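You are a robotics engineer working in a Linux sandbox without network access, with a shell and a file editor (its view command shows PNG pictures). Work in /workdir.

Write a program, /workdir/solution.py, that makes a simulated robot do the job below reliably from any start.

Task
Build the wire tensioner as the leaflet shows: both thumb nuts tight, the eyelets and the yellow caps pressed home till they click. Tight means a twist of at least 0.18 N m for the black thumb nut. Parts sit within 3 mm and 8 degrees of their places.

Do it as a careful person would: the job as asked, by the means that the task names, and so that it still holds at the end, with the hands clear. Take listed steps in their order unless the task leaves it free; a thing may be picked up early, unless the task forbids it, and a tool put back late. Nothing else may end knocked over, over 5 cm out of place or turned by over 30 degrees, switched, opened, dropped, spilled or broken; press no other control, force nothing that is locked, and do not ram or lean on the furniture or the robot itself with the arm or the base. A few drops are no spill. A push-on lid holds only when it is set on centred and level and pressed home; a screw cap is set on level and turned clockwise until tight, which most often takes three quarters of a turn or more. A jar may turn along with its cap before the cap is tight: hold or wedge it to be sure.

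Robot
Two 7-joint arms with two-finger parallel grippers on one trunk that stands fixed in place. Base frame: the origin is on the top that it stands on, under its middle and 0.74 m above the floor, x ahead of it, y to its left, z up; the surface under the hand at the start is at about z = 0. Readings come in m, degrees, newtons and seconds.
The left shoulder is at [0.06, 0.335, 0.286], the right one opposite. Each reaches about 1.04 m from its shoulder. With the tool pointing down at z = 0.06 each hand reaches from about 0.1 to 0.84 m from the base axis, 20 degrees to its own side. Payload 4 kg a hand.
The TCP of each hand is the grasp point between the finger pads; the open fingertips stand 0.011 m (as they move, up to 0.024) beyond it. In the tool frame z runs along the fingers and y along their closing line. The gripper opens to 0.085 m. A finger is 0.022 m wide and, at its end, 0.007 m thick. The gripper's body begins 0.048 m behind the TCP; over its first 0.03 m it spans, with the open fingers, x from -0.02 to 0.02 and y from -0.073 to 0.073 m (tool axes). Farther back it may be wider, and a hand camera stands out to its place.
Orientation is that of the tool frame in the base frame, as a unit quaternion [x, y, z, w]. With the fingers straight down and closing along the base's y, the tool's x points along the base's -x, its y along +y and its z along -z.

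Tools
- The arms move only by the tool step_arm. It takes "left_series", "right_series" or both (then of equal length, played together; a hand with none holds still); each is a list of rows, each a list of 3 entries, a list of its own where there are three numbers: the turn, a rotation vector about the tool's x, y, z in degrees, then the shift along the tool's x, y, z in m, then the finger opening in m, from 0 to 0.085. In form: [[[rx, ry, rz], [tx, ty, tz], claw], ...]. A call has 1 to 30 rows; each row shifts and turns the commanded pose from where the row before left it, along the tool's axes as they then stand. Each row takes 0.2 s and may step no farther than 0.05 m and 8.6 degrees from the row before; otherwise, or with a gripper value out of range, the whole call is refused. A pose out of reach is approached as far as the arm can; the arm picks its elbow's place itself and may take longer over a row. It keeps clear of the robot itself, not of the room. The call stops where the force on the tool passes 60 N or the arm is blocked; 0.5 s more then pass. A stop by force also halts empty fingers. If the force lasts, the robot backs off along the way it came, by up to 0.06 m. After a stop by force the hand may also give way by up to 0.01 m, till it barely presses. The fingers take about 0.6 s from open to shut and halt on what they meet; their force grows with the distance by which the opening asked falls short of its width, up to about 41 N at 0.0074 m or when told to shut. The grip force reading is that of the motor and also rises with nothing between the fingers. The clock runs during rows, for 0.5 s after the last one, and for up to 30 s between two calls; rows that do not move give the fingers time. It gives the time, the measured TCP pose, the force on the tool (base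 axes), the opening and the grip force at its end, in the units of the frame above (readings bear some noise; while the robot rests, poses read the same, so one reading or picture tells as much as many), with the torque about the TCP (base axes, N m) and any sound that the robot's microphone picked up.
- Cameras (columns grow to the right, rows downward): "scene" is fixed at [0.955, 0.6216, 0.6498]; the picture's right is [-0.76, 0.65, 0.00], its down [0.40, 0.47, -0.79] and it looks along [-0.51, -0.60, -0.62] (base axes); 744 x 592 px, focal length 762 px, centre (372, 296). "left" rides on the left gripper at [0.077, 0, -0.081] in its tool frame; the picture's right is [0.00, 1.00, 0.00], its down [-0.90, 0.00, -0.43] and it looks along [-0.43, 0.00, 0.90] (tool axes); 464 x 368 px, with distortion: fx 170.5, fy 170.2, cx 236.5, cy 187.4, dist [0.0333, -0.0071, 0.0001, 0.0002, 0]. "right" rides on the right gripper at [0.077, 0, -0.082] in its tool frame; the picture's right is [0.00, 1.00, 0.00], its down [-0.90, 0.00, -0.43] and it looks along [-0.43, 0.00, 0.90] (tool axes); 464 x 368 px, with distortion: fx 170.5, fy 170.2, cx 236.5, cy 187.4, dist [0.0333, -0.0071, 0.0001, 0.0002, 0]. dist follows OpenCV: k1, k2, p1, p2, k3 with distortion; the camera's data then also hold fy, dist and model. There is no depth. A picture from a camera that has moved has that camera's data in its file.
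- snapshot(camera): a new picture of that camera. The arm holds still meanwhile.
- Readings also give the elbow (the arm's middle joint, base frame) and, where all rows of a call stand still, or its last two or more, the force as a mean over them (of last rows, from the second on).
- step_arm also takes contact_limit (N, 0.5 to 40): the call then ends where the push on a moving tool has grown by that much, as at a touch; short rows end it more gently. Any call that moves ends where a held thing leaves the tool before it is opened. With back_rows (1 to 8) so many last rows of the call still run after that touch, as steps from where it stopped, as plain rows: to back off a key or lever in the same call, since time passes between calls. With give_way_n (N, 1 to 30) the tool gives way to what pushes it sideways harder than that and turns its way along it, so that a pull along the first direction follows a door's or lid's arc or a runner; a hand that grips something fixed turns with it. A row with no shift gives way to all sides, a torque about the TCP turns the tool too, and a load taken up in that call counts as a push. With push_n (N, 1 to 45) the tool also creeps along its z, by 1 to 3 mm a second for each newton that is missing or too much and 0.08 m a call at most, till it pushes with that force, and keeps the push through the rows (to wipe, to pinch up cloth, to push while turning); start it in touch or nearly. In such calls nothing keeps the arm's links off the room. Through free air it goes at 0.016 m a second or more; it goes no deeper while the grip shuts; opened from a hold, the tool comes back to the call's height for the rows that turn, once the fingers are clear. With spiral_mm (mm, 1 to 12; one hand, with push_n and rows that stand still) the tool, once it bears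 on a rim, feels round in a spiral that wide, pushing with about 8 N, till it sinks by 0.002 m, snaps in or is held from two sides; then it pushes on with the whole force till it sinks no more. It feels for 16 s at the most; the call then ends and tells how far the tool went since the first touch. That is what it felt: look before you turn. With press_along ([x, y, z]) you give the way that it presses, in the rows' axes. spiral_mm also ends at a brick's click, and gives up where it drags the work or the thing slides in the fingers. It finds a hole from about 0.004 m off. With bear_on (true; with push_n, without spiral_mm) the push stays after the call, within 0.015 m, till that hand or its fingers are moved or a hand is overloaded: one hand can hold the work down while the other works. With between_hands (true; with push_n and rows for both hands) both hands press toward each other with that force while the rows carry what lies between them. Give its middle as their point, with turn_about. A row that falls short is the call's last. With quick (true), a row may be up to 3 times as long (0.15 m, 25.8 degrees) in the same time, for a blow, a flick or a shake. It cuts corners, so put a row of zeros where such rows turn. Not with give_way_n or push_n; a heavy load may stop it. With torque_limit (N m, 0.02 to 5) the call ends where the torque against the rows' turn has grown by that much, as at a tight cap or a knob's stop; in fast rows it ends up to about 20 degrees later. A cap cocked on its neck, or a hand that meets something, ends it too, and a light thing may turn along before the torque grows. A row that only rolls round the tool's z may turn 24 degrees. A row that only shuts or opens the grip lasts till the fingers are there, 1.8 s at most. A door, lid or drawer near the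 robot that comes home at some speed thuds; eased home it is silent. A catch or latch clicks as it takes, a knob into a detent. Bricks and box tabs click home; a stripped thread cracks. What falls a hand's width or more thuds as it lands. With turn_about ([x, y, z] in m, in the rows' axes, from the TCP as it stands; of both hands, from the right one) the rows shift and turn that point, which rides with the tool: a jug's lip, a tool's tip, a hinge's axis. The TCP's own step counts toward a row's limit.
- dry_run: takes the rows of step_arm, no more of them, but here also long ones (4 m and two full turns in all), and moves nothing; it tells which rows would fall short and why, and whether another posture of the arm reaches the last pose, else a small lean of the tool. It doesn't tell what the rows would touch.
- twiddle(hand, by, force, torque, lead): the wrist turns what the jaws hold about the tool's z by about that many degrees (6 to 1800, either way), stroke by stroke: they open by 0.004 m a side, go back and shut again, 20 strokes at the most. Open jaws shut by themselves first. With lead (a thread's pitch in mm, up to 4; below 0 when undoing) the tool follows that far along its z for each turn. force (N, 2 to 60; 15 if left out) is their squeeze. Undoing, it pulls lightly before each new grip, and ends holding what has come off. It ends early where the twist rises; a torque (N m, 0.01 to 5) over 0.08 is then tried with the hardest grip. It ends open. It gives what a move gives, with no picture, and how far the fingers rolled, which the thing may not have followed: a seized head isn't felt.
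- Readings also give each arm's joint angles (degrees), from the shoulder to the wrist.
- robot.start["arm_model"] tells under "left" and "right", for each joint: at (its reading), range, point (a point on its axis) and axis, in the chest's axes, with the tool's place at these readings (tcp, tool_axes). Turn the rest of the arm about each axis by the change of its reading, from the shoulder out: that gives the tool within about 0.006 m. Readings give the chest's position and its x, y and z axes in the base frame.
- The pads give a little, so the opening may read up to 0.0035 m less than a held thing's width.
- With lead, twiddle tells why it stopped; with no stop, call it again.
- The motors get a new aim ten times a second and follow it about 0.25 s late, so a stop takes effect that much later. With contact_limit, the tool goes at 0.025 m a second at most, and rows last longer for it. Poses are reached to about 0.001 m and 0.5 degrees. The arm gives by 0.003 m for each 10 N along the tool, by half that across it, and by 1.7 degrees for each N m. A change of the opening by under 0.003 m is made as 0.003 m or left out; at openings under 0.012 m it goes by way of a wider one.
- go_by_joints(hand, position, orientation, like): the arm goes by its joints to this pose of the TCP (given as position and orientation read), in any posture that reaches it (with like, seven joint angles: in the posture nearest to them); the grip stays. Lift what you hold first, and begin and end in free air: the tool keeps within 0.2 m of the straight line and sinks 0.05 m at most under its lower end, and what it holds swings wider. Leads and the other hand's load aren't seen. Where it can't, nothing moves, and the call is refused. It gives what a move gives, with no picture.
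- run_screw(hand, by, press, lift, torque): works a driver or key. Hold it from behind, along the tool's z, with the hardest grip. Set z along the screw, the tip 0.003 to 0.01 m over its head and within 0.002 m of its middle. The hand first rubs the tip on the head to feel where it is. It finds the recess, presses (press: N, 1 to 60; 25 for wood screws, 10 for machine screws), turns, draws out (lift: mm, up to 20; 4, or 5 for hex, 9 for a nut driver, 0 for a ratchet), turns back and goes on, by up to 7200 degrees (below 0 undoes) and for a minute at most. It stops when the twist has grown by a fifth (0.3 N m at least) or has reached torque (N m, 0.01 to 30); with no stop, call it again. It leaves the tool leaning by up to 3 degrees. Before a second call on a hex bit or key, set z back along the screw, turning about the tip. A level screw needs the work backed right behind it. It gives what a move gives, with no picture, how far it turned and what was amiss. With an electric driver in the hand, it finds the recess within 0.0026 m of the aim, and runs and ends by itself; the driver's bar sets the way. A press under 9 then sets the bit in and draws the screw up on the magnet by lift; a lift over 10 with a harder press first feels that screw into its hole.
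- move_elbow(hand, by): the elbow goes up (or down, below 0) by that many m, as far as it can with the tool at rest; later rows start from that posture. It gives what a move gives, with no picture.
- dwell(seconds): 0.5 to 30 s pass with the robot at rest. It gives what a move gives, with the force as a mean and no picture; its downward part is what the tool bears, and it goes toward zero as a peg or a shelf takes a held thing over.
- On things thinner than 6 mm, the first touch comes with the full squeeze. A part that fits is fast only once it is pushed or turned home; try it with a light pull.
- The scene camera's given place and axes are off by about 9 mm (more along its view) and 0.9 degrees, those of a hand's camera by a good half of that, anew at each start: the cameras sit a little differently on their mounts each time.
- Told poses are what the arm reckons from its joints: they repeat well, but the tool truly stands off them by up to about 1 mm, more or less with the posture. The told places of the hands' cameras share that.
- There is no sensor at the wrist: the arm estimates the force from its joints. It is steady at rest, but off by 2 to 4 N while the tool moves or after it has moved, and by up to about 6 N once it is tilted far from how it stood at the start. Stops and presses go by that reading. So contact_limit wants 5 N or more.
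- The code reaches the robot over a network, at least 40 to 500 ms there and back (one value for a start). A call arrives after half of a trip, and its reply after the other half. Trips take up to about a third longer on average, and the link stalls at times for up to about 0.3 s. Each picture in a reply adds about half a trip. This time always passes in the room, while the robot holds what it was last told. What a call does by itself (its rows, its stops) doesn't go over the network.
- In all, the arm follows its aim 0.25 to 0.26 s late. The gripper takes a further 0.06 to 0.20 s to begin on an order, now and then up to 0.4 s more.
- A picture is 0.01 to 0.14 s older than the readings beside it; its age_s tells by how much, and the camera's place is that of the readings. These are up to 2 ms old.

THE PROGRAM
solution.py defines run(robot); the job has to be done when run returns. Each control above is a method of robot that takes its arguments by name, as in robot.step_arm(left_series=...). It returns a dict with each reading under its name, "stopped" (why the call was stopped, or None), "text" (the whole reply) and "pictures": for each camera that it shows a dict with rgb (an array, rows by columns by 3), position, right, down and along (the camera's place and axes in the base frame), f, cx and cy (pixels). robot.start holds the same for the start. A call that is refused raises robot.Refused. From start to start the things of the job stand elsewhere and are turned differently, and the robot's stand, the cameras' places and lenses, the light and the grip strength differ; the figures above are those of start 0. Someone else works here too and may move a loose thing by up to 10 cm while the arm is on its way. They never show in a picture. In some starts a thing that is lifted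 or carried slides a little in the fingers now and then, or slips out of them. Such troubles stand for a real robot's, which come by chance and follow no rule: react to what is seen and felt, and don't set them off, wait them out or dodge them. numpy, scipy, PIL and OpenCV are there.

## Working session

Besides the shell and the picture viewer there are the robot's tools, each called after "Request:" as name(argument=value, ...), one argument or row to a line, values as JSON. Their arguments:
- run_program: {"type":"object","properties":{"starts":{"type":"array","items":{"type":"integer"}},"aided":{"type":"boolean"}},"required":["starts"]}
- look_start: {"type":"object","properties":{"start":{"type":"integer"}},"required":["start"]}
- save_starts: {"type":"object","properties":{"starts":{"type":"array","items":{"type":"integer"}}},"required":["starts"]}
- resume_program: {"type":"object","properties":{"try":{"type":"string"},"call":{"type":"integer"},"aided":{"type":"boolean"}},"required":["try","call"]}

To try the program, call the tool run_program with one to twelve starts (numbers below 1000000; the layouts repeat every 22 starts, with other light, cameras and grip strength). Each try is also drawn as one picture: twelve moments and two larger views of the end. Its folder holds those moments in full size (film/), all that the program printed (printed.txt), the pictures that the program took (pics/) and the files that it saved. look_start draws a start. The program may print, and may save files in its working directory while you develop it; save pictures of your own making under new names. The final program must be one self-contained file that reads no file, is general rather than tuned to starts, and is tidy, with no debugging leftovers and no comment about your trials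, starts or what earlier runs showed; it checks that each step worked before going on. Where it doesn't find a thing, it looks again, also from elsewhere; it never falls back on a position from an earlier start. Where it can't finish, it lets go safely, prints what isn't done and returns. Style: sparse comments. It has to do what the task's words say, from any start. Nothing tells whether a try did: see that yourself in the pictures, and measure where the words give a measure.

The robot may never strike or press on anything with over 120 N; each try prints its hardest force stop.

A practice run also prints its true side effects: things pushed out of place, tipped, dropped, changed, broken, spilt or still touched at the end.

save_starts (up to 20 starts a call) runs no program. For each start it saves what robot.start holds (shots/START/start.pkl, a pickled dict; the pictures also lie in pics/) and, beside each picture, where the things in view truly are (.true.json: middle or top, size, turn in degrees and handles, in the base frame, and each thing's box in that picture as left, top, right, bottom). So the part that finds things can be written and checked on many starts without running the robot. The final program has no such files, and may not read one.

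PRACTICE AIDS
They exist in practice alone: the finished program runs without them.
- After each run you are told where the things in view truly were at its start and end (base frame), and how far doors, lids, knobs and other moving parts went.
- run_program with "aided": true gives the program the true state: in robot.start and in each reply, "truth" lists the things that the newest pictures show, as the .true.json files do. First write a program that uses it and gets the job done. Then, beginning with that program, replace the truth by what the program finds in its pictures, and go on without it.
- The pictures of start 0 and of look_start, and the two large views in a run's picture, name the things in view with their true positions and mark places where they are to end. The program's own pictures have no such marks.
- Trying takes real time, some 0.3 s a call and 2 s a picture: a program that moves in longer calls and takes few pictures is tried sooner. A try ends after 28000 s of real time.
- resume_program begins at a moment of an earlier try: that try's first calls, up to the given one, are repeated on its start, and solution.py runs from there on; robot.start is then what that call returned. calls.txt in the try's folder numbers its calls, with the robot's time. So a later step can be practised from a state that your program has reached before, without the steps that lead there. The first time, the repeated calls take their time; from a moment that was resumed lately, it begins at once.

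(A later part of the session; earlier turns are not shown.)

```bash
cd /workdir && cat src/c_arm.py src/d_bench.py
```

```text
# ---------------------------------------------------------------- the arms

class Chain:
    """An arm's joints (radians), from the robot's own description of them. Works on whole arrays of postures."""
    MIDDLE = np.radians([0, 45, 0, 80, 0, 60, 0])
    LEEWAY = np.radians([150, 70, 90, 61, 140, 50, 156])

    def __init__(self, model, chest):
        self.zero = np.radians(model['at'])
        self.limits = np.radians(model['range']).T
        self.points = carry(chest, np.array(model['point']))
        self.axes = np.array(model['axis']) @ chest[:3, :3].T
        self.axes /= norm(self.axes, axis=1, keepdims=True)
        self.crosses = np.array([np.cross(np.eye(3), axis) for axis in self.axes])
        self.tool = chest @ frame_from(model['tcp'], model['tool_axes'])
        self.shoulder = self.points[1]
        limbs = np.diff([*self.points[1::2], self.tool[:3, 3]], axis=0)
        self.lengths = norm(limbs, axis=1)
        self.signs = np.ones(7)
        self.signs[::2] = np.sign((self.axes[::2] * np.vstack([(0, 0, 1), limbs])).sum(1))
        self.flange = self.tool[:3, :3]
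        for axis, angle in zip('zyzyzyz', self.zero * self.signs):
            self.flange = Rotation.from_euler(axis, -angle).as_matrix() @ self.flange

    def forward(self, q):
        """The tool's pose, and each joint's point and axis."""
        T = np.tile(np.eye(4), (len(q), 1, 1))
        points, axes = np.empty((2, len(q), 7, 3))
        for i, cross in enumerate(self.crosses):
            angle = (q[:, i] - self.zero[i])[:, None, None]
            points[:, i], axes[:, i] = T[:, :3, :3] @ self.points[i] + T[:, :3, 3], T[:, :3, :3] @ self.axes[i]
            T[:, :3, :3] = T[:, :3, :3] @ (np.eye(3) + np.sin(angle) * cross + (1 - np.cos(angle)) * cross @ cross)
            T[:, :3, 3] = points[:, i] - T[:, :3, :3] @ self.points[i]
        return T @ self.tool, points, axes

    def settle(self, q, goals, rounds=4):
        """The least change of the postures that reaches the poses; NaN where it doesn't."""
        for _ in range(rounds):
            T, points, axes = self.forward(q)
            rotation = Rotation.from_matrix(goals[..., :3, :3] @ T[:, :3, :3].transpose(0, 2, 1)).as_rotvec()
            error = np.c_[goals[..., :3, 3] - T[:, :3, 3], rotation]
            slopes = np.dstack([np.cross(axes, T[:, None, :3, 3] - points), axes])
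            change = slopes @ np.linalg.solve(slopes.transpose(0, 2, 1) @ slopes + 1e-5 * np.eye(6), error[..., None])
            q = q + change[..., 0].clip(-.4, .4)
        return np.where(norm(error, axis=1, keepdims=True) < 3e-3, q, np.nan)

    def posture(self, goals):
        """The postures with the elbow up."""
        upper, fore, hand = self.lengths
        x, y, z = (goals[:, :3, 3] - hand * goals[:, :3, 2] - self.shoulder).T
        bend = np.arccos(np.clip((x * x + y * y + z * z - upper ** 2 - fore ** 2) / (2 * upper * fore), -1, .99))
        lean = np.arctan2(np.hypot(x, y), z) - np.arctan2(fore * np.sin(bend), upper + fore * np.cos(bend))
        swing = np.arctan2(y, x)
        forearm = Rotation.from_euler('ZY', np.c_[swing, lean + bend]).as_matrix()
        W = forearm.transpose(0, 2, 1) @ goals[:, :3, :3] @ self.flange.T
        wrist = np.c_[np.arctan2(W[:, 1, 2], W[:, 0, 2]), np.arccos(W[:, 2, 2].clip(-1, 1)),
                      np.arctan2(W[:, 2, 1], -W[:, 2, 0])]
        return self.settle(np.c_[swing, lean, 0 * swing, bend, wrist] * self.signs, goals)

    def strain(self, q):
        """How awkward each posture is; infinite near a joint's end or with the wrist stretched out."""
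        used = abs(q - self.MIDDLE) / self.LEEWAY
        strain = (used ** 4).sum(1) + .5 * used[:, 6] ** 2 + 4 * np.exp(-(q[:, 5] / .45) ** 2)
        return np.where((used < 1).all(1), strain, np.inf)

    def follow(self, q, poses):
        """The postures through which the robot takes the arm along the poses, or None where it can't."""
        trail = [q]
        for pose in poses:
            q = self.settle(q[None], pose, 3)[0]
            within = (abs(q) < np.maximum(self.limits[1] - .06, abs(trail[-1]) + .002)).all()
            if not within or q[5] < min(.14, trail[0][5] - .05):
                return None
            trail.append(q)
        return np.array(trail[1:])

    def spheres(self, q, hand):
        """Centres and radii of spheres that cover the hand and the limbs."""
        T, points, _ = self.forward(q)
        shoulder, elbow, wrist = points[:, 1:2], points[:, 3:4], points[:, 5:6]
        upper, fore = np.linspace(.35, 1, 5)[:, None], np.linspace(.2, 1, 5)[:, None]
        centres = np.hstack([carry(T, hand[:, :3]), shoulder + upper * (elbow - shoulder), elbow + fore * (wrist - elbow)])
        return centres, np.r_[hand[:, 3], [.065] * 5, [.056] * 5]

    def solids(self, q):
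        T, points, _ = self.forward(q[None])
        solids = [(T[0], [cylinder(0, 0, 48, -360, -130), block(24, 0, 160, 150, -190, 25)], 20 * MM)]
        for start, (x, y, z), length in zip(points[0, 1::2], np.diff(points[0, 1::2], axis=0), self.lengths):
            limb = frame(*start, *np.degrees([np.arctan2(y, x), np.arctan2(np.hypot(x, y), z)]))
            solids.append((limb, [cylinder(0, 0, 55, -45, length / MM + 50)], 15 * MM))
        return solids


def hand_spheres(opening):
    """Rows of x, y, z and radius in the tool's frame."""
    half, tip = opening / 2 / MM, tip_length(opening) / MM
    side = ([(x, half + 3.5, tip - 3.5, 3.5) for x in (-8, 0, 8)]
            + [(x, half + 7, tip - z, 7) for x in (-5, 5) for z in (12, 22, 32)]
            + [(x, half + 15, tip - 46, 14) for x in (-7, 7)]
            + [(0, 32 + half / 2, -52, 22), (0, 50, -80, 25), (42, 20, -165, 38)])
    middle = [(0, 0, -68, 24), (-36, 0, -97, 27), (0, 0, -112, 44), (50, 0, -100, 24), (84, 0, -95, 28),
              (0, 0, -160, 51), (0, 0, -210, 51), (0, 0, -260, 51)]
    return np.vstack([side, np.multiply(side, (1, -1, 1, 1)), middle]) * MM


def line(start, goal, stride=40 * MM):
    count = int(np.ceil(max(gap(start, goal) / stride, norm(turn(start, goal)) / 7.5, 1)))
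    return [between(start, goal, k / count) for k in range(1, count + 1)]


def aloft(pose):
    return raised(pose, max(.22 - pose[2, 3], 0))


@dataclass
class Load:
    """A part in the hand: its pose in the tool's frame, whether it is `sure` to stand when it is put down,
    and pixels that it covered when it was taken."""
    kind: str
    grip: Grip
    pose: np.ndarray
    opening: float
    sure: bool
    pixels: np.ndarray = None


class Arm:
    """`pose` is where the tool is measured to be, `aim` where the rows so far have sent it."""

    def __init__(self, robot, side):
        self.robot, self.side = robot, side
        start = robot.start
        self.chain = Chain(start['arm_model'][side], frame_from(start['chest position'], start['chest axes']))
        self.mount = np.zeros(6)
        self.load = self.parking = None
        self.flights, self.clicked = [], False
        self.read(start)
        self.claw = min(self.opening, .085)
        self.first_view = View(start['pictures'][side])
        self.camera = inv(self.pose) @ self.first_view.told

    def read(self, reply):
        axes = Rotation.from_quat(reply[self.side + '_orientation']).as_matrix().T
        self.pose = self.aim = frame_from(reply[self.side + '_position'], axes)
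        self.joints = np.radians(reply[self.side + '_joint angles'])
        self.force, self.opening = np.array(reply[self.side + '_ft_force']), reply[self.side + '_opening']
        self.stopped = reply.get('stopped')
        heard = ' '.join(text for text in reply.get('text', '').splitlines() if text.startswith('heard'))
        if 'snap' in heard or 'pop' in heard:
            self.clicked = heard.rfind('snap') > heard.rfind('pop')

    def call(self, control, **arguments):
        try:
            reply = getattr(self.robot, control)(**arguments)
        except self.robot.Refused as refusal:
            raise Retry(f'{control} was refused: {refusal}') from None
        self.read(reply)
        return reply

    def view(self):
        return View(self.robot.snapshot(camera=self.side)['pictures'][self.side], self.mount)

    def held_in(self, view):
        """The kind of the held part and its pose when the picture was taken, in a list."""
        return [(self.load.kind, view.told @ inv(self.camera) @ self.load.pose)] if self.load else []

    def rows(self, poses):
        return [[turn(a, b).round(5).tolist(), (inv(a) @ b)[:3, 3].round(7).tolist(), self.claw]
                for a, b in zip([self.aim, *poses], poses)]

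    def play(self, poses, **options):
        rows = self.rows(poses)
        for first in range(0, len(rows), 30):
            self.call('step_arm', **{self.side + '_series': rows[first:first + 30]}, **options)
            if self.stopped:
                break
        else:
            self.aim = poses[-1]
        if self.has_lost_load():
            raise Retry(f'the {self.load.kind} slipped out of the fingers')

    def has_lost_load(self):
        return self.load and self.opening < .6 * self.load.opening

    def allows(self, poses):
        rows = self.rows(poses[::-(len(poses) // 31 + 1)][::-1])
        return 'short' not in self.robot.dry_run(**{self.side + '_series': rows})['text']

    def is_at(self, goal, within=2.5 * MM):
        return gap(self.pose, goal) < within and norm(turn(self.pose, goal)) < 1.5

    def move(self, goal, within=2.5 * MM):
        """Goes straight through free air, and mends what it misses."""
        for _ in range(3):
            self.play(line(self.aim, goal))
            self.aim = between(self.aim, self.pose, .6 if self.is_at(goal) else 1)
            if self.stopped or self.is_at(goal, within):
                break
        if self.stopped or not self.is_at(goal):
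            raise Retry(f'the {self.side} hand did not get there: {self.stopped or "out of reach"}')

    def feel(self, goal):
        """Goes slowly toward the goal, as far as the first touch."""
        start = self.aim
        self.play(line(start, goal, 3 * MM), contact_limit=6)
        if self.stopped:
            way = goal[:3, 3] - start[:3, 3]
            self.aim = between(start, goal, (self.pose - start)[:3, 3] @ way / (way @ way))

    def dab(self, place):
        """Hops to above the place and presses lightly on it; returns how far below it the tool got."""
        above = raised(place, 3 * MM)
        clear = raised(self.aim, above[2, 3] - self.aim[2, 3])
        self.play([clear, clear, above, above, raised(place, -4 * MM)])
        return place[2, 3] - self.pose[2, 3]

    def search(self, place, depth, dabs):
        """Dabs ever farther round the place till the held part sinks that much deeper than before,
        then lets the hole centre it."""
        sunk = [0.]
        for k in range(dabs):
            x, y = .8 * MM * np.sqrt(k) * np.array([np.cos(2.4 * k), np.sin(2.4 * k)])
            sunk.append(self.dab(frame(x, y) @ place))
            if sunk[-1] > depth + max(min(sunk[-5:-1]), 0):
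                self.play([frame(*(self.pose - self.aim)[:3, 3] - (0, 0, 3 * MM)) @ self.aim])
                return True
        return False

    def press(self, force, floor):
        """Pushes down, giving way sideways, till something clicks home; then eases off without pulling."""
        start = self.force
        for _ in range(24):
            if self.clicked or self.force[2] > force or self.pose[2, 3] < floor:
                break
            sideways = np.clip(.2 * (self.force - start)[:2], -.8, .8)
            self.play([frame(*sideways * MM, -2 * MM) @ self.aim])
            if self.stopped:
                return
        self.play([raised(self.aim, max(self.pose[2, 3] - self.aim[2, 3] - MM, 0))])

    def set_claw(self, claw):
        self.claw = claw
        self.play([self.aim])

    def let_go(self):
        opening, self.load = self.load.grip.opening, None
        self.set_claw(opening)

    def hand(self):
        """Spheres round the hand and what it holds."""
        if not self.load:
            return hand_spheres(max(self.opening, self.claw))
        kind = KINDS[self.load.kind]
        points = kind.outline[::3, :3] * (1, 1, .5)
        radii = np.full(len(points), kind.height / 2 + 2 * MM)
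        return np.vstack([hand_spheres(self.load.grip.width), np.c_[carry(self.load.pose, points), radii]])

    def lift_elbow(self):
        upright = self.chain.posture(self.pose[None])[0]
        elbows = self.chain.forward(np.array([self.joints, upright]))[1][:, 3]
        if norm(elbows[0] - elbows[1]) > .07:
            self.call('move_elbow', hand=self.side, by=.2)

    def swing(self, posture):
        """Goes by the joints, well above the table."""
        goal = self.chain.forward(posture[None])[0][0]
        self.move(aloft(self.pose))
        self.call('go_by_joints', hand=self.side, position=goal[:3, 3].tolist(), like=np.degrees(posture).tolist(),
                  orientation=Rotation.from_matrix(goal[:3, :3]).as_quat().tolist())

    def unwind(self):
        """Takes the usual posture where the arm stands twisted."""
        upright = self.chain.posture(aloft(self.pose)[None])[0]
        upright[6] = np.clip(upright[6] + 2 * np.pi * np.round((self.joints[6] - upright[6]) / 2 / np.pi), -2.7, 2.7)
        if np.isfinite(upright).all() and abs(self.joints - upright)[:6].max() > np.radians(70):
            self.swing(upright)

    def path(self, postures):
        """Tool poses, a row apart, as the joints go straight from one posture to the next."""
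        poses = []
        for a, b in zip(postures, postures[1:]):
            fine = self.chain.forward(np.linspace(a, b, 300))[0]
            fine[:, 2, 3] = np.maximum(fine[:, 2, 3], np.linspace(fine[0, 2, 3], fine[-1, 2, 3], 300))
            rows = np.cumsum(np.maximum(gap(fine[:-1], fine[1:]) / .04, norm(turn(fine[:-1], fine[1:]), axis=1) / 7))
            marks = np.linspace(0, rows[-1], int(rows[-1]) + 2)[1:]
            poses += poses[-1:] + list(fine[1:][np.searchsorted(rows, marks - 1e-9)])
        return poses

    def paced(self, poses, postures):
        """More rows wherever a joint would have to hurry, for the robot would swing the elbow out instead."""
        counts = np.ceil(np.degrees(abs(np.diff(postures, axis=0))).max(1) / 8.5).astype(int).clip(1)
        return [between(a, b, k / n) for a, b, n in zip([self.aim, *poses], poses, counts) for k in range(1, n + 1)]


# ---------------------------------------------------------------- what is known of the table

ARM_BASES = np.array([(.06, .335), (.06, -.335)])
ROBOT = [(frame(), [cylinder(0, 0, 48, 0, 110), block(-22, 0, 176, 60, 82, 108)], 6 * MM),
         (frame(-.015, 0, .1, pitch=-15.7), [cylinder(0, 0, 26, 0, 650)], 15 * MM),
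         (frame(), [cylinder(*base / MM, 47, 0, 300) for base in ARM_BASES], 12 * MM)]
BEHIND = [(frame(), [block(-660, 0, 1000, 3000, -100, 120)], 0)]


class Bench:
    def __init__(self):
        self.plate = self.leaflet = self.sought = None
        self.lever = LEVER_SEAT
        self.things, self.fitted = [], []
        self.slack = 0.
        x, y = grid(np.arange(-.2, 1.08, .025), np.arange(-.7, .71, .025))
        self.cells = np.c_[x, y, 0 * x]
        self.unseen = np.ones(len(x))
        self.bare = np.zeros(len(x), bool)
        self.footholds = list(ARM_BASES)

    def seat(self, step):
        base = self.plate @ self.lever if step.on_lever else self.plate
        return base @ (self.lever if step.kind == 'lever' else step.seat)

    def fixtures(self):
        """The robot's own body, the room behind it, the leaflet and the wall at its back."""
        if self.leaflet is None:
            return ROBOT + BEHIND
        face = self.leaflet @ frame(pitch=-LEAFLET_SLOPE)
        wall = frame(yaw=90 * round(yaw_of(self.leaflet) / 90))
        wall = wall @ frame(max(self.leaflet[:2, 3] @ wall[:2, 0] + LEAFLET_DEPTH * MM, (ARM_BASES @ wall[:2, 0]).max() + .11))
        return ROBOT + BEHIND + [
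            (face, [block(LEAFLET_FACE / 2, 0, LEAFLET_FACE, LEAFLET_WIDTH, -5, 0)], 12 * MM - self.slack),
            (self.leaflet, [block(LEAFLET_DEPTH / 2, 0, LEAFLET_DEPTH, LEAFLET_WIDTH, 0, 4)], 8 * MM - self.slack),
            (wall, [block(1000, 0, 2000, 6000, -100, 3000)], 10 * MM)]

    def solids(self, without=None):
        """Everything to keep clear of; `slack` comes off the margins where a part is hemmed in."""
        solids = [(thing.pose, thing.prisms, MM + .008 * thing.seen_from - self.slack * (1 if thing.kind else 2))
                  for thing in self.things if thing is not without]
        if self.plate is not None:
            solids += [(self.plate, PLATE, .5 * MM)] + self.built()
        return solids + self.fixtures()

    def built(self):
        return [(self.seat(step), KINDS[step.kind].prisms, 0) for step in self.fitted]

    def above_ground(self, points):
        return np.minimum(points[..., 2], distance_to([(self.plate, [block(0, 0, 300, 150, -50, 12)], 0)], points))

    def ground_at(self, point):
        on_plate = self.plate is not None and distance_to([(self.plate, PLATE[:1], 0)], point * (1, 1, 0)) < 3 * MM
        return PLATE_TOP if on_plate else 0.

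    def is_loose(self, thing, view, held):
        """Whether a sighting is neither of the plate's own, nor of the robot's, nor of a held or fitted part."""
        expected = (self.sought and thing.colour == KINDS[self.sought].colour
                    or thing.kind and any(old.kind and old.covers(thing) for old in self.things))
        if distance_to(self.fixtures(), thing.pose[:3, 3]) < 0 or thing.is_raised and not expected:
            return False
        ray = np.linspace(raised(thing.pose, thing.prisms[0][6] / 2)[:3, 3], view.eye, 120)
        parts = ([(KINDS[name], pose, .2 * KINDS[name].length * MM) for name, pose in held]
                 + [(KINDS[step.kind], self.seat(step), 0) for step in self.fitted])
        alike = [(pose, kind.prisms, margin) for kind, pose, margin in parts if kind.colour == thing.colour or not thing.kind]
        return distance_to(alike, ray).min() > (6 if thing.is_raised else 2) * MM

    def sightings(self, view, held):
        """The loose things in a picture; a part that has gone missing is also sought where it touches others."""
        known = [thing for thing in self.things if thing.askew or self.sought and thing.kind and thing.checked]
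        cut = [thing.solid for thing in known] + ([(self.plate, PLATE[1:] + LABELS, 0)] + self.built() if self.sought else [])
        things = sight(view, self.ground_at, cut)
        if self.sought:
            touching = [new for new in seek(view, self.sought, self.ground_at)
                        if not any(thing.kind and thing.covers(new) for thing in things + known)]
            things = sight(view, self.ground_at, cut + [thing.solid for thing in touching]) + touching
        things = [thing for thing in things if thing.kind or not any(part.kind and part.covers(thing) for part in things)]
        return [thing for thing in things if self.is_loose(thing, view, held)]

    def note(self, view, held):
        """Brings the list of things up to date; returns those that the picture shows."""
        shown = []
        for new in self.sightings(view, held):
            same = [old for old in self.things if old not in shown and old.covers(new)]
            if same:
                new = min(same, key=lambda old: gap(old.pose, new.pose)).merge(new)
            else:
                self.things.append(new)
            shown.append(new)

        def bare(points, size):
            values, seen = view.read(shrunk(view.ground, size), points)
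            seen &= norm(points - view.eye, axis=-1) < min(.55, 1.9 * view.eye[2])
            return values & seen, seen

        def is_stale(old):
            return (bare(old.middle[None], 7)[0][0]
                    or not old.askew and any(new.kind and new.seen_from < .3 and old.covers(new) for new in shown))

        empty, seen = bare(self.cells, 11)
        self.unseen *= np.where(empty, 0, np.where(seen, .6, 1))
        self.bare |= empty
        self.things = [thing for thing in self.things if thing in shown or not is_stale(thing)]
        self.sort_lookalikes()
        return shown

    def wanted(self, kind):
        return sum(step.kind == kind and step not in self.fitted for step in STEPS)

    def of_kind(self, kind):
        return [thing for thing in self.things if thing.kind == kind]

    def sort_lookalikes(self):
        """Steel looks darker than a pad from some side or other; the grip tells for sure."""
        unsure = sorted((thing for thing in self.things if thing.kind in LOOKALIKE and not thing.felt),
                        key=lambda thing: thing.whiteness)
        discs = self.wanted('disc') - sum(thing.felt for thing in self.of_kind('disc'))
        pads = self.wanted('pad') - sum(thing.felt for thing in self.of_kind('pad'))
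        for i, thing in enumerate(unsure):
            whole = len(unsure) >= discs + pads or min(discs, pads) <= 0
            thing.kind = 'disc' if (i < discs if whole else thing.whiteness < .9) else 'pad'
            thing.prisms = KINDS[thing.kind].prisms

    def lies_free(self, thing):
        feet = carry(thing.pose, KINDS[thing.kind].outline[:, :3] * (1, 1, 0))
        apart = thing.felt or distance_to(self.solids(thing)[:-len(self.fixtures())], feet).min() > 0
        return apart and thing.support > .55 and not thing.askew

    def free_spots(self, radius):
        """Places seen bare, with that much room, between things that are known to stand on the table."""
        cells = self.cells[self.bare]
        cells = cells[Delaunay(self.footholds).find_simplex(cells[:, :2]) >= 0]
        room = distance_to(self.solids(), cells + (0, 0, 5 * MM))
        return cells[room > min(radius, room.max() - 10 * MM)]
```

```bash
cd /workdir && sed -n 1,400p src/e_job.py
```

```text
# ---------------------------------------------------------------- getting about

NO_HAND = np.empty((0, 4))


def approach(poses, step=None):
    """Where the hand starts straight down and where it works; on the table, first where it stops to look."""
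    if step:
        return np.stack([raised(poses, max(step.entry + 10 * MM, 25 * MM)), poses])
    near = poses @ frame(25 * MM * poses[..., 2, 0], 0, 25 * MM * poses[..., 2, 2])
    return np.stack([raised(poses @ frame(z=-40 * MM), 40 * MM), near, poses])


class Pilot:
    """Moves one arm at a time clear of everything known, the other one parked."""

    def __init__(self, robot, bench):
        self.bench = bench
        self.arms = [Arm(robot, side) for side in ('left', 'right')]
        self.shunned = []
        self.choose_parking()

    def other(self, arm):
        return self.arms[arm is self.arms[0]]

    def is_parked(self, arm):
        return arm.is_at(arm.parking)

    def around(self, arm, radii, swings, heights, tilts=(0,)):
        """Tool poses round the arm's shoulder, the camera outward; swings count toward the arm's own side."""
        radius, swing, z, tilt = grid(radii, swings, heights, tilts)
        x, y, _ = arm.chain.shoulder
        swing = swing * np.sign(y)
        return tool_frame(x + radius * np.cos(np.radians(swing)), y + radius * np.sin(np.radians(swing)), z, swing, tilt)

    def choose_parking(self):
        for arm in self.arms:
            poses = self.around(arm, [.33], [50, 35, 20, 10, 0, -10], [.25, .33, .41])
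            centres, radii = arm.chain.spheres(arm.chain.posture(poses), hand_spheres(.085))
            room = (distance_to(self.bench.fixtures(), centres) - radii).min(1)
            liking = poses[:, 1, 3] * np.sign(arm.chain.shoulder[1]) - .3 * poses[:, 2, 3] + 50 * np.minimum(room, .02)
            arm.parking = poses[np.argmax(liking - self.wariness(arm, poses[None]))]

    def wariness(self, arm, stages):
        """Grows with each mishap that the arm has had near a column of poses."""
        return sum(3 * ((gap(pose, stages) < .03) & (abs(stages - pose).max((2, 3)) < .3)).any(0)
                   for side, pose in self.shunned if side == arm.side)

    def room(self, arm, postures, hand, others, without=None):
        """Each posture's distance from the nearest obstacle, and from the table."""
        centres, radii = arm.chain.spheres(postures, hand)
        solids = self.bench.solids(without) + self.other(arm).chain.solids(others)
        if without:
            solids.append(without.solid)
        return (distance_to(solids, centres) - radii).min(1), (centres[..., 2] - radii).min(1)

    def effort(self, arm, stages, opening, target=None):
        """How awkward it is to go through each column of poses; infinite where it can't be done."""
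        other = self.other(arm)
        postures = arm.chain.posture(stages.reshape(-1, 4, 4)).reshape(len(stages), -1, 7)
        effort = np.max([arm.chain.strain(q) for q in postures], axis=0)
        able = np.isfinite(effort)
        if able.any():
            room, height = np.reshape(self.room(arm, postures[:, able].reshape(-1, 7), hand_spheres(opening),
                                                other.chain.posture(other.parking[None])[0], target), (2, len(stages), -1))
            tight = (1 - np.minimum(room / (15 * MM), 1)).sum(0)
            effort[able] += np.where(np.minimum(room, height).min(0) > 0, .7 * tight, np.inf)
        return effort + self.wariness(arm, stages)

    def grip_efforts(self, arm, poses, choices, step=None, target=None):
        """The effort of each grip (rows) on a part at each pose (columns)."""
        efforts = np.empty((len(choices), len(poses)))
        for opening in {grip.opening for grip in choices}:
            alike = [i for i, grip in enumerate(choices) if grip.opening == opening]
            tools = np.concatenate([poses @ choices[i].pose for i in alike])
            efforts[alike] = self.effort(arm, approach(tools, step), opening, target).reshape(len(alike), -1)
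        return efforts

    def look_down(self, arm, pose):
        """Goes above the pose, turned as little as lets the camera see the plate steeply."""
        heading, tilt, rise = grid(yaw_of(pose) + np.arange(-180, 180, 30), [-30, -15, 0, 15, 30, 40], [.055, .11])
        poses = tool_frame(*pose[:2, 3], pose[2, 3] + rise, heading, tilt)
        dislike = norm(turn(pose, poses), axis=1) / 20 + 20 * rise + np.maximum(-tilt, 0) / 2
        self.travel(arm, poses[np.argmin(self.effort(arm, poses[None], arm.opening) + dislike)])

    def clearance(self, arm, sweeps):
        """The least room along each run of postures."""
        room = np.min(self.room(arm, sweeps.reshape(-1, 7), arm.hand(), self.other(arm).joints), axis=0)
        return room.reshape(sweeps.shape[:-1]).min(-1)

    def detours(self, arm, start, end, need):
        """Grows a tree of clear steps from either end; gives the ways on which the two meet."""
        def nearest(postures, branches):
            tips = np.array([branch[-1] for branch in branches])
            index = norm(postures[:, None] - tips, axis=2).argmin(1)
            clear = self.clearance(arm, np.linspace(postures, tips[index], 16, axis=1)) > need
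            return [branches[i] + [posture] for i, posture in zip(index[clear], postures[clear])], np.flatnonzero(clear)

        chain, random = arm.chain, np.random.default_rng(len(self.shunned))
        open_air = chain.posture(self.around(arm, [.32, .45], np.arange(-75, 46, 15), [.2, .34]))
        lowest = chain.forward(np.array([start, end]))[0][:, 2, 3].min()
        trees = [[start]], [[end]]
        for growing, other in [trees, trees[::-1]] * 10:
            open_air[:, 6] = random.uniform(*sorted([start[6], end[6]]), len(open_air))
            nearby = [growing[i][-1] for i in random.integers(len(growing), size=70)]
            aims = np.vstack([open_air[::2], nearby + random.normal(0, (.07, .1, 0, .14, .1, .14, .2), (70, 7))])
            aims = aims[np.isfinite(chain.strain(aims)) & (chain.forward(aims)[0][:, 2, 3] > lowest)]
            grown = nearest(aims, growing)[0]
            if grown:
                growing += grown
                ways = [grown[i] + rest[-2::-1] for rest, i in zip(*nearest(np.array([way[-1] for way in grown]), other))]
                for way in sorted(ways, key=lambda way: norm(np.diff(way, axis=0), axis=1).sum())[:6]:
                    yield way if growing is trees[0] else way[::-1]

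    def clear_route(self, arm, goal, onward):
        """Tries ways through the joints' space: straight, over the top, then round about."""
        chain, others, refusals = arm.chain, self.other(arm).joints, 0
        start, end = chain.settle(arm.joints[None], arm.pose)[0], chain.posture(goal[None])[0]
        if not np.isfinite([start, end]).all():
            return None
        need = min(self.clearance(arm, start[None]), np.clip(self.clearance(arm, end[None]), 0, 15 * MM)) - 3 * MM
        plain = [[start, end]] + [[start, chain.settle(start[None], raised(arm.pose, height), 8)[0],
                                   chain.posture(raised(goal, height)[None])[0], end] for height in (.05, .12, .2)]
        for route in concatenated(plain, self.detours(arm, start, end, need)):
            poses = arm.path(route) if np.isfinite(route).all() else None
            trail = chain.follow(arm.joints, poses + onward) if poses else None
            if trail is None or onward and self.room(arm, trail[len(poses):], NO_HAND, others)[0].min() < -10 * MM:
                continue
            trail = np.vstack([arm.joints, trail[:len(poses)]])
            if self.clearance(arm, np.linspace(trail[:-1], trail[1:], 5).reshape(-1, 7)) > min(need, max(need - 5 * MM, 0)):
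                if arm.allows(poses + onward):
                    return arm.paced(poses, trail)
                refusals += 1
                if refusals == 4:
                    break
        return None

    def travel(self, arm, goal, then=None):
        """Takes the hand through free air to the goal, such that it can `then` go straight on."""
        if not self.is_parked(self.other(arm)):
            self.park(self.other(arm))
        self.fly(arm, goal, [] if then is None else line(goal, then))

    def swing_over(self, arm, goal):
        posture = arm.chain.posture(aloft(goal)[None])[0]
        sweep = np.linspace(arm.chain.settle(arm.joints[None], aloft(arm.pose), 8)[0], posture, 60)
        if np.isfinite(sweep).all() and self.clearance(arm, sweep) > 10 * MM:
            arm.swing(posture)

    def retrace(self, arm):
        """Backs out of a dead end, the way that the hand came."""
        if arm.flights:
            way = arm.flights.pop()[::-1]
            poses = line(arm.aim, way[0]) + way
            trail = arm.chain.follow(arm.joints, poses)
            if trail is not None and self.clearance(arm, trail) > min(self.clearance(arm, trail[:1]), 0) - 3 * MM:
                arm.play(poses)

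    def fly(self, arm, goal, onward):
        try:
            poses = self.clear_route(arm, goal, onward)
            for remedy in (arm.lift_elbow, lambda: self.swing_over(arm, goal), arm.unwind, lambda: self.retrace(arm)):
                if poses is None:
                    remedy()
                    poses = self.clear_route(arm, goal, onward)
            if poses is None:
                raise Retry(f'no clear way for the {arm.side} arm')
            way = [arm.aim] + poses
            arm.play(poses)
            arm.aim = arm.pose
            if arm.stopped or gap(arm.pose, goal) > .02:
                raise Retry(f'the {arm.side} arm was held up: {arm.stopped}')
            arm.flights = [] if goal is arm.parking else arm.flights + [way]
            if not arm.is_at(goal):
                arm.move(goal)
            arm.lift_elbow()
        except Retry:
            self.shunned.append((arm.side, goal))
            raise

    def park(self, arm):
        self.rise(arm)
        try:
            self.fly(arm, arm.parking, [])
        except Retry:
            self.choose_parking()
            raise

    def rise(self, arm):
        """Straight up, till the hand is above everything on the table."""
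        hand = arm.hand()
        short = .07 - (carry(arm.pose, hand[:, :3])[:, 2] - hand[:, 3]).min()
        if short > 5 * MM:
            arm.move(raised(arm.pose, short))


# ---------------------------------------------------------------- the job

# At first these parts only settle a little into their place: by at least this much more than beside it.
SHALLOW = {'pad': .7 * MM, 'nut': 1.3 * MM, 'eyelet': MM}
SLACKS = (0., 2 * MM, 4 * MM, 6 * MM)


@dataclass
class Pick:
    arm: Arm
    thing: Thing
    grip: Grip
    turn: np.ndarray
    direct: bool
    effort: float

    @property
    def pose(self):
        return self.thing.pose @ self.turn @ self.grip.pose


class Builder:
    def __init__(self, robot):
        self.robot, self.bench = robot, Bench()
        self.pilot = Pilot(robot, self.bench)
        self.arms = self.pilot.arms
        self.plate_moved = False
        self.lost_at = self.searched = None
        self.balks = 0
        self.shown, self.clicked = [], []
        self.tries, self.slides, self.turned = Counter(), Counter(), Counter()

    # ---- looking

    def look(self, arm):
        view = arm.view()
        self.plate_moved |= self.bench.plate is not None and plate_has_left(view, self.bench.plate)
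        self.shown = self.bench.note(view, arm.held_in(view))
        return view

    def scene(self):
        return View(self.robot.snapshot(camera='scene')['pictures']['scene'])

    def survey(self, found, focus, spread=.45):
        """Looks from place after place, each showing the most of what is unseen near the focus."""
        bench, views, options = self.bench, [], []
        for arm in self.arms:
            poses = self.pilot.around(arm, [.3, .42, .54, .66], np.arange(-100, 61, 20), [.16, .26], [-15, 0, 25])
            for pose in poses[self.pilot.effort(arm, poses[None], .085) < 2.5]:
                eye = pose @ arm.camera
                pixels = arm.first_view.project(bench.cells, eye)
                near = norm(bench.cells - eye[:3, 3], axis=1) < min(.5, 1.7 * eye[2, 3])
                options.append((arm, pose, near & arm.first_view.shows(pixels, 15) & (pixels[:, 1] < 210)))
        away = np.where(distance_to(bench.fixtures(), bench.cells) > 0, norm(bench.cells - focus, axis=1), np.inf)
        for k in range(16):
            if found(views) or not options:
                break
            likely = np.exp(-(away / min(spread + .04 * k, .45)) ** 2)
            gains = [(bench.unseen * likely)[cells].sum() / (1 + gap(arm.pose, pose) + self.pilot.is_parked(arm))
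                     for arm, pose, cells in options]
            arm, pose, _ = options.pop(int(np.argmax(gains)))
            with suppress(Retry):
                self.pilot.travel(arm, pose)
                views.append(self.look(arm))
        return views

    def views_of_plate(self, arm, place):
        """Pictures from all round the wrist's range."""
        heading, tilt, away = grid(np.arange(0, 360, 15), [0, 20], [.25, .32])
        poses = tool_frame(*place[:3, 3], heading, tilt) @ frame(.18 * away - .077, 0, .081 - away)
        effort = self.pilot.effort(arm, poses[None], .085) + 5 * away
        rolls = np.degrees(arm.chain.posture(poses)[:, 6])
        views = []
        for i, roll in enumerate(np.array([115, 40, -40, -115]) * (1 if arm.joints[6] > 0 else -1)):
            choice = np.where(np.isfinite(effort), effort + abs(rolls - roll) / 15 + abs(tilt - 20 * (i % 2)) / 20, np.inf)
            if np.isfinite(choice.min()):
                effort[choice.argmin()] = np.inf
                with suppress(Retry):
                    self.pilot.travel(arm, poses[choice.argmin()])
                    views.append(arm.view())
        return views

    def views_round(self, thing, size):
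        """Close, slanting pictures of a thing from three sides."""
        middle, options, views = thing.middle, [], []
        bearing, heading, tilt, away = grid(np.arange(0, 360, 30), np.arange(0, 360, 30), [0, 20], np.add([.16, .21], .6 * size))
        sides = frame(yaw=bearing, pitch=38)[:, :3, 2]
        hidden = distance_to(self.bench.solids(thing), middle + sides * np.linspace(.03, .15, 13)[:, None, None]).min(0) < 12 * MM
        for arm in self.arms:
            poses = frame(*(middle + away[:, None] * sides).T) @ tool_frame(0, 0, 0, heading, tilt) @ frame(*-arm.camera[:3, 3])
            pixels = arm.first_view.project(middle[None], poses @ arm.camera)[:, 0]
            effort = self.pilot.effort(arm, poses[None], arm.claw) + 20 * away + 3 * hidden + self.pilot.is_parked(arm)
            effort[~arm.first_view.shows(pixels, 70) | (pixels[:, 1] > 180)] = np.inf
            options.append((np.sort(effort)[:60].clip(0, 20).sum(), arm, poses, effort))
        _, arm, poses, effort = min(options, key=lambda option: option[0])
        for _ in range(5):
            best = np.argmin(effort + norm(turn(arm.pose, poses), axis=1) / 90)
            if len(views) == 3 or np.isinf(effort[best]):
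                break
            effort += 8 * np.maximum(np.cos(np.radians(bearing - bearing[best])) + .2, 0)
            with suppress(Retry):
                self.pilot.travel(arm, poses[best])
                views.append(self.look(arm))
        return views

    def locate_plate(self, arm, play):
        """Finds the plate exactly, and on it how the hand's camera sits."""
        views = self.views_of_plate(arm, self.bench.plate)
        rough = find_plate(views) if views else None
        if rough is None:
            raise Retry('the plate is not to be seen')
        tries = [fit(views, PLATE_OUTLINE, rough @ frame(yaw=yaw), (12, 8, 5, 3, 2, 1.5, 1.5), play=play) for yaw in (0, 180)]
        plate, support, mount = max(tries, key=lambda result: result[1])
        if support < .4:
            raise Retry('the plate is not to be made out')
        self.bench.plate, self.plate_moved, arm.mount = plate, False, mount
        for view in views:
            view.remount(mount)
            self.bench.note(view, arm.held_in(view))
        return views

    def follow_plate(self, arm):
        """A picture for work on the plate, which is measured anew in it."""
        view, bench = self.look(arm), self.bench
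        beside_hand = shrunk(view.image.max(2) > 70, 5) | shrunk(view.ground, 3)
        outline = PLATE_OUTLINE[view.read(beside_hand, carry(bench.plate, PLATE_OUTLINE[:, :3]))[0]]
        rough = fit([view], outline, bench.plate, (12, 6, 3))[0]
        plate, support, mount = fit([view], outline, rough, (2, 1.5), play=.25)
        if self.plate_moved or support < .35:
            self.plate_moved = True
            raise Retry('the plate is not where it was')
        bench.plate = plate
        view.remount(mount)
        if any(step.kind == 'lever' for step in bench.fitted):
            lever, support = fit([view], KINDS['lever'].outline, plate @ LEVER_SEAT, (3, 2, 1.5))
            bench.lever = inv(plate) @ lever if support > .3 else bench.lever
        return view

    def find_plate_again(self, arm):
        try:
            self.locate_plate(arm, play=.25)
        except Retry:
            rough = find_plate([self.scene()])
            self.bench.plate = self.bench.plate if rough is None else rough
            raise

    def miss(self, place):
        """Notes where a part was last, so that a fresh search begins there."""
        self.lost_at, self.searched = place, None

    def examine(self, thing, name):
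        """Finds out from close by whether a thing is a part of this kind, and how it lies."""
        bench, kind = self.bench, KINDS[name]
        views = self.views_round(thing, kind.length * MM) if thing.doubt < 4 else []
        pose, support = lie_of(views, name, thing.middle, bench.above_ground) if views else (None, 0)
        thing.askew = False
        if support > (.42 if kind.colour == 'plain' else .2):
            ground = bench.ground_at(pose[:3, 3])
            thing.askew = bool(thing.doubt or pose[2, 2] < .98 or abs(pose[2, 3] - ground) > 3.5 * MM)
            thing.pose = pose if thing.askew else frame(*pose[:2, 3], ground, 0 if kind.is_round else yaw_of(pose))
            thing.kind, thing.colour, thing.prisms, thing.seen_from, thing.support = name, kind.colour, kind.prisms, .1, 1.
            bench.things = [other for other in bench.things if other is not thing and (
                other.checked or distance_to([thing.solid], other.middle) > 12 * MM)] + [thing]
        elif views or thing.doubt:
            thing.kind = None
        thing.checked = True

    def take_stock(self, name, enough):
        """Examines what may be parts of this kind till there are enough; returns how many there are."""
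        def count():
            return sum(thing.checked for thing in self.bench.of_kind(name))

        kind, origin = KINDS[name], self.bench.plate if self.lost_at is None else self.lost_at
        for _ in range(4):
            suspects = [thing for thing in self.bench.things if not thing.checked and thing.kind in (None, name)
                        and thing.colour == kind.colour and thing.prisms[0][2:4].max() < (.7 * kind.length + 12) * MM]
            if suspects and count() < enough:
                self.examine(min(suspects, key=lambda thing: gap(thing.pose, origin) + (not thing.kind)), name)
        return count()

    def search(self, name, known):
        bench = self.bench
        self.searched = bench.sought = name
        bench.unseen[:] = 1
        focus, spread = (bench.plate, .45) if self.lost_at is None else (self.lost_at, .1)
        self.survey(lambda _: self.take_stock(name, known + 1) > known, focus[:3, 3] * (1, 1, 0), spread)
        bench.sought = None
        bench.things = [thing for thing in bench.things if thing.kind and thing.checked or not thing.is_raised]

    def get_bearings(self):
        bench = self.bench
        views = [self.scene()] + [arm.first_view for arm in self.arms]
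        bench.leaflet = find_leaflet(views)
        self.pilot.choose_parking()
        for arm in self.arms:
            arm.unwind()
            arm.lift_elbow()
        views += self.survey(lambda more: find_plate(views + more) is not None, (.4, 0, 0))
        bench.plate = find_plate(views)
        if bench.plate is None:
            raise Retry('the plate is not to be seen')
        for arm in self.arms:
            views += self.locate_plate(arm, play=1.)
```

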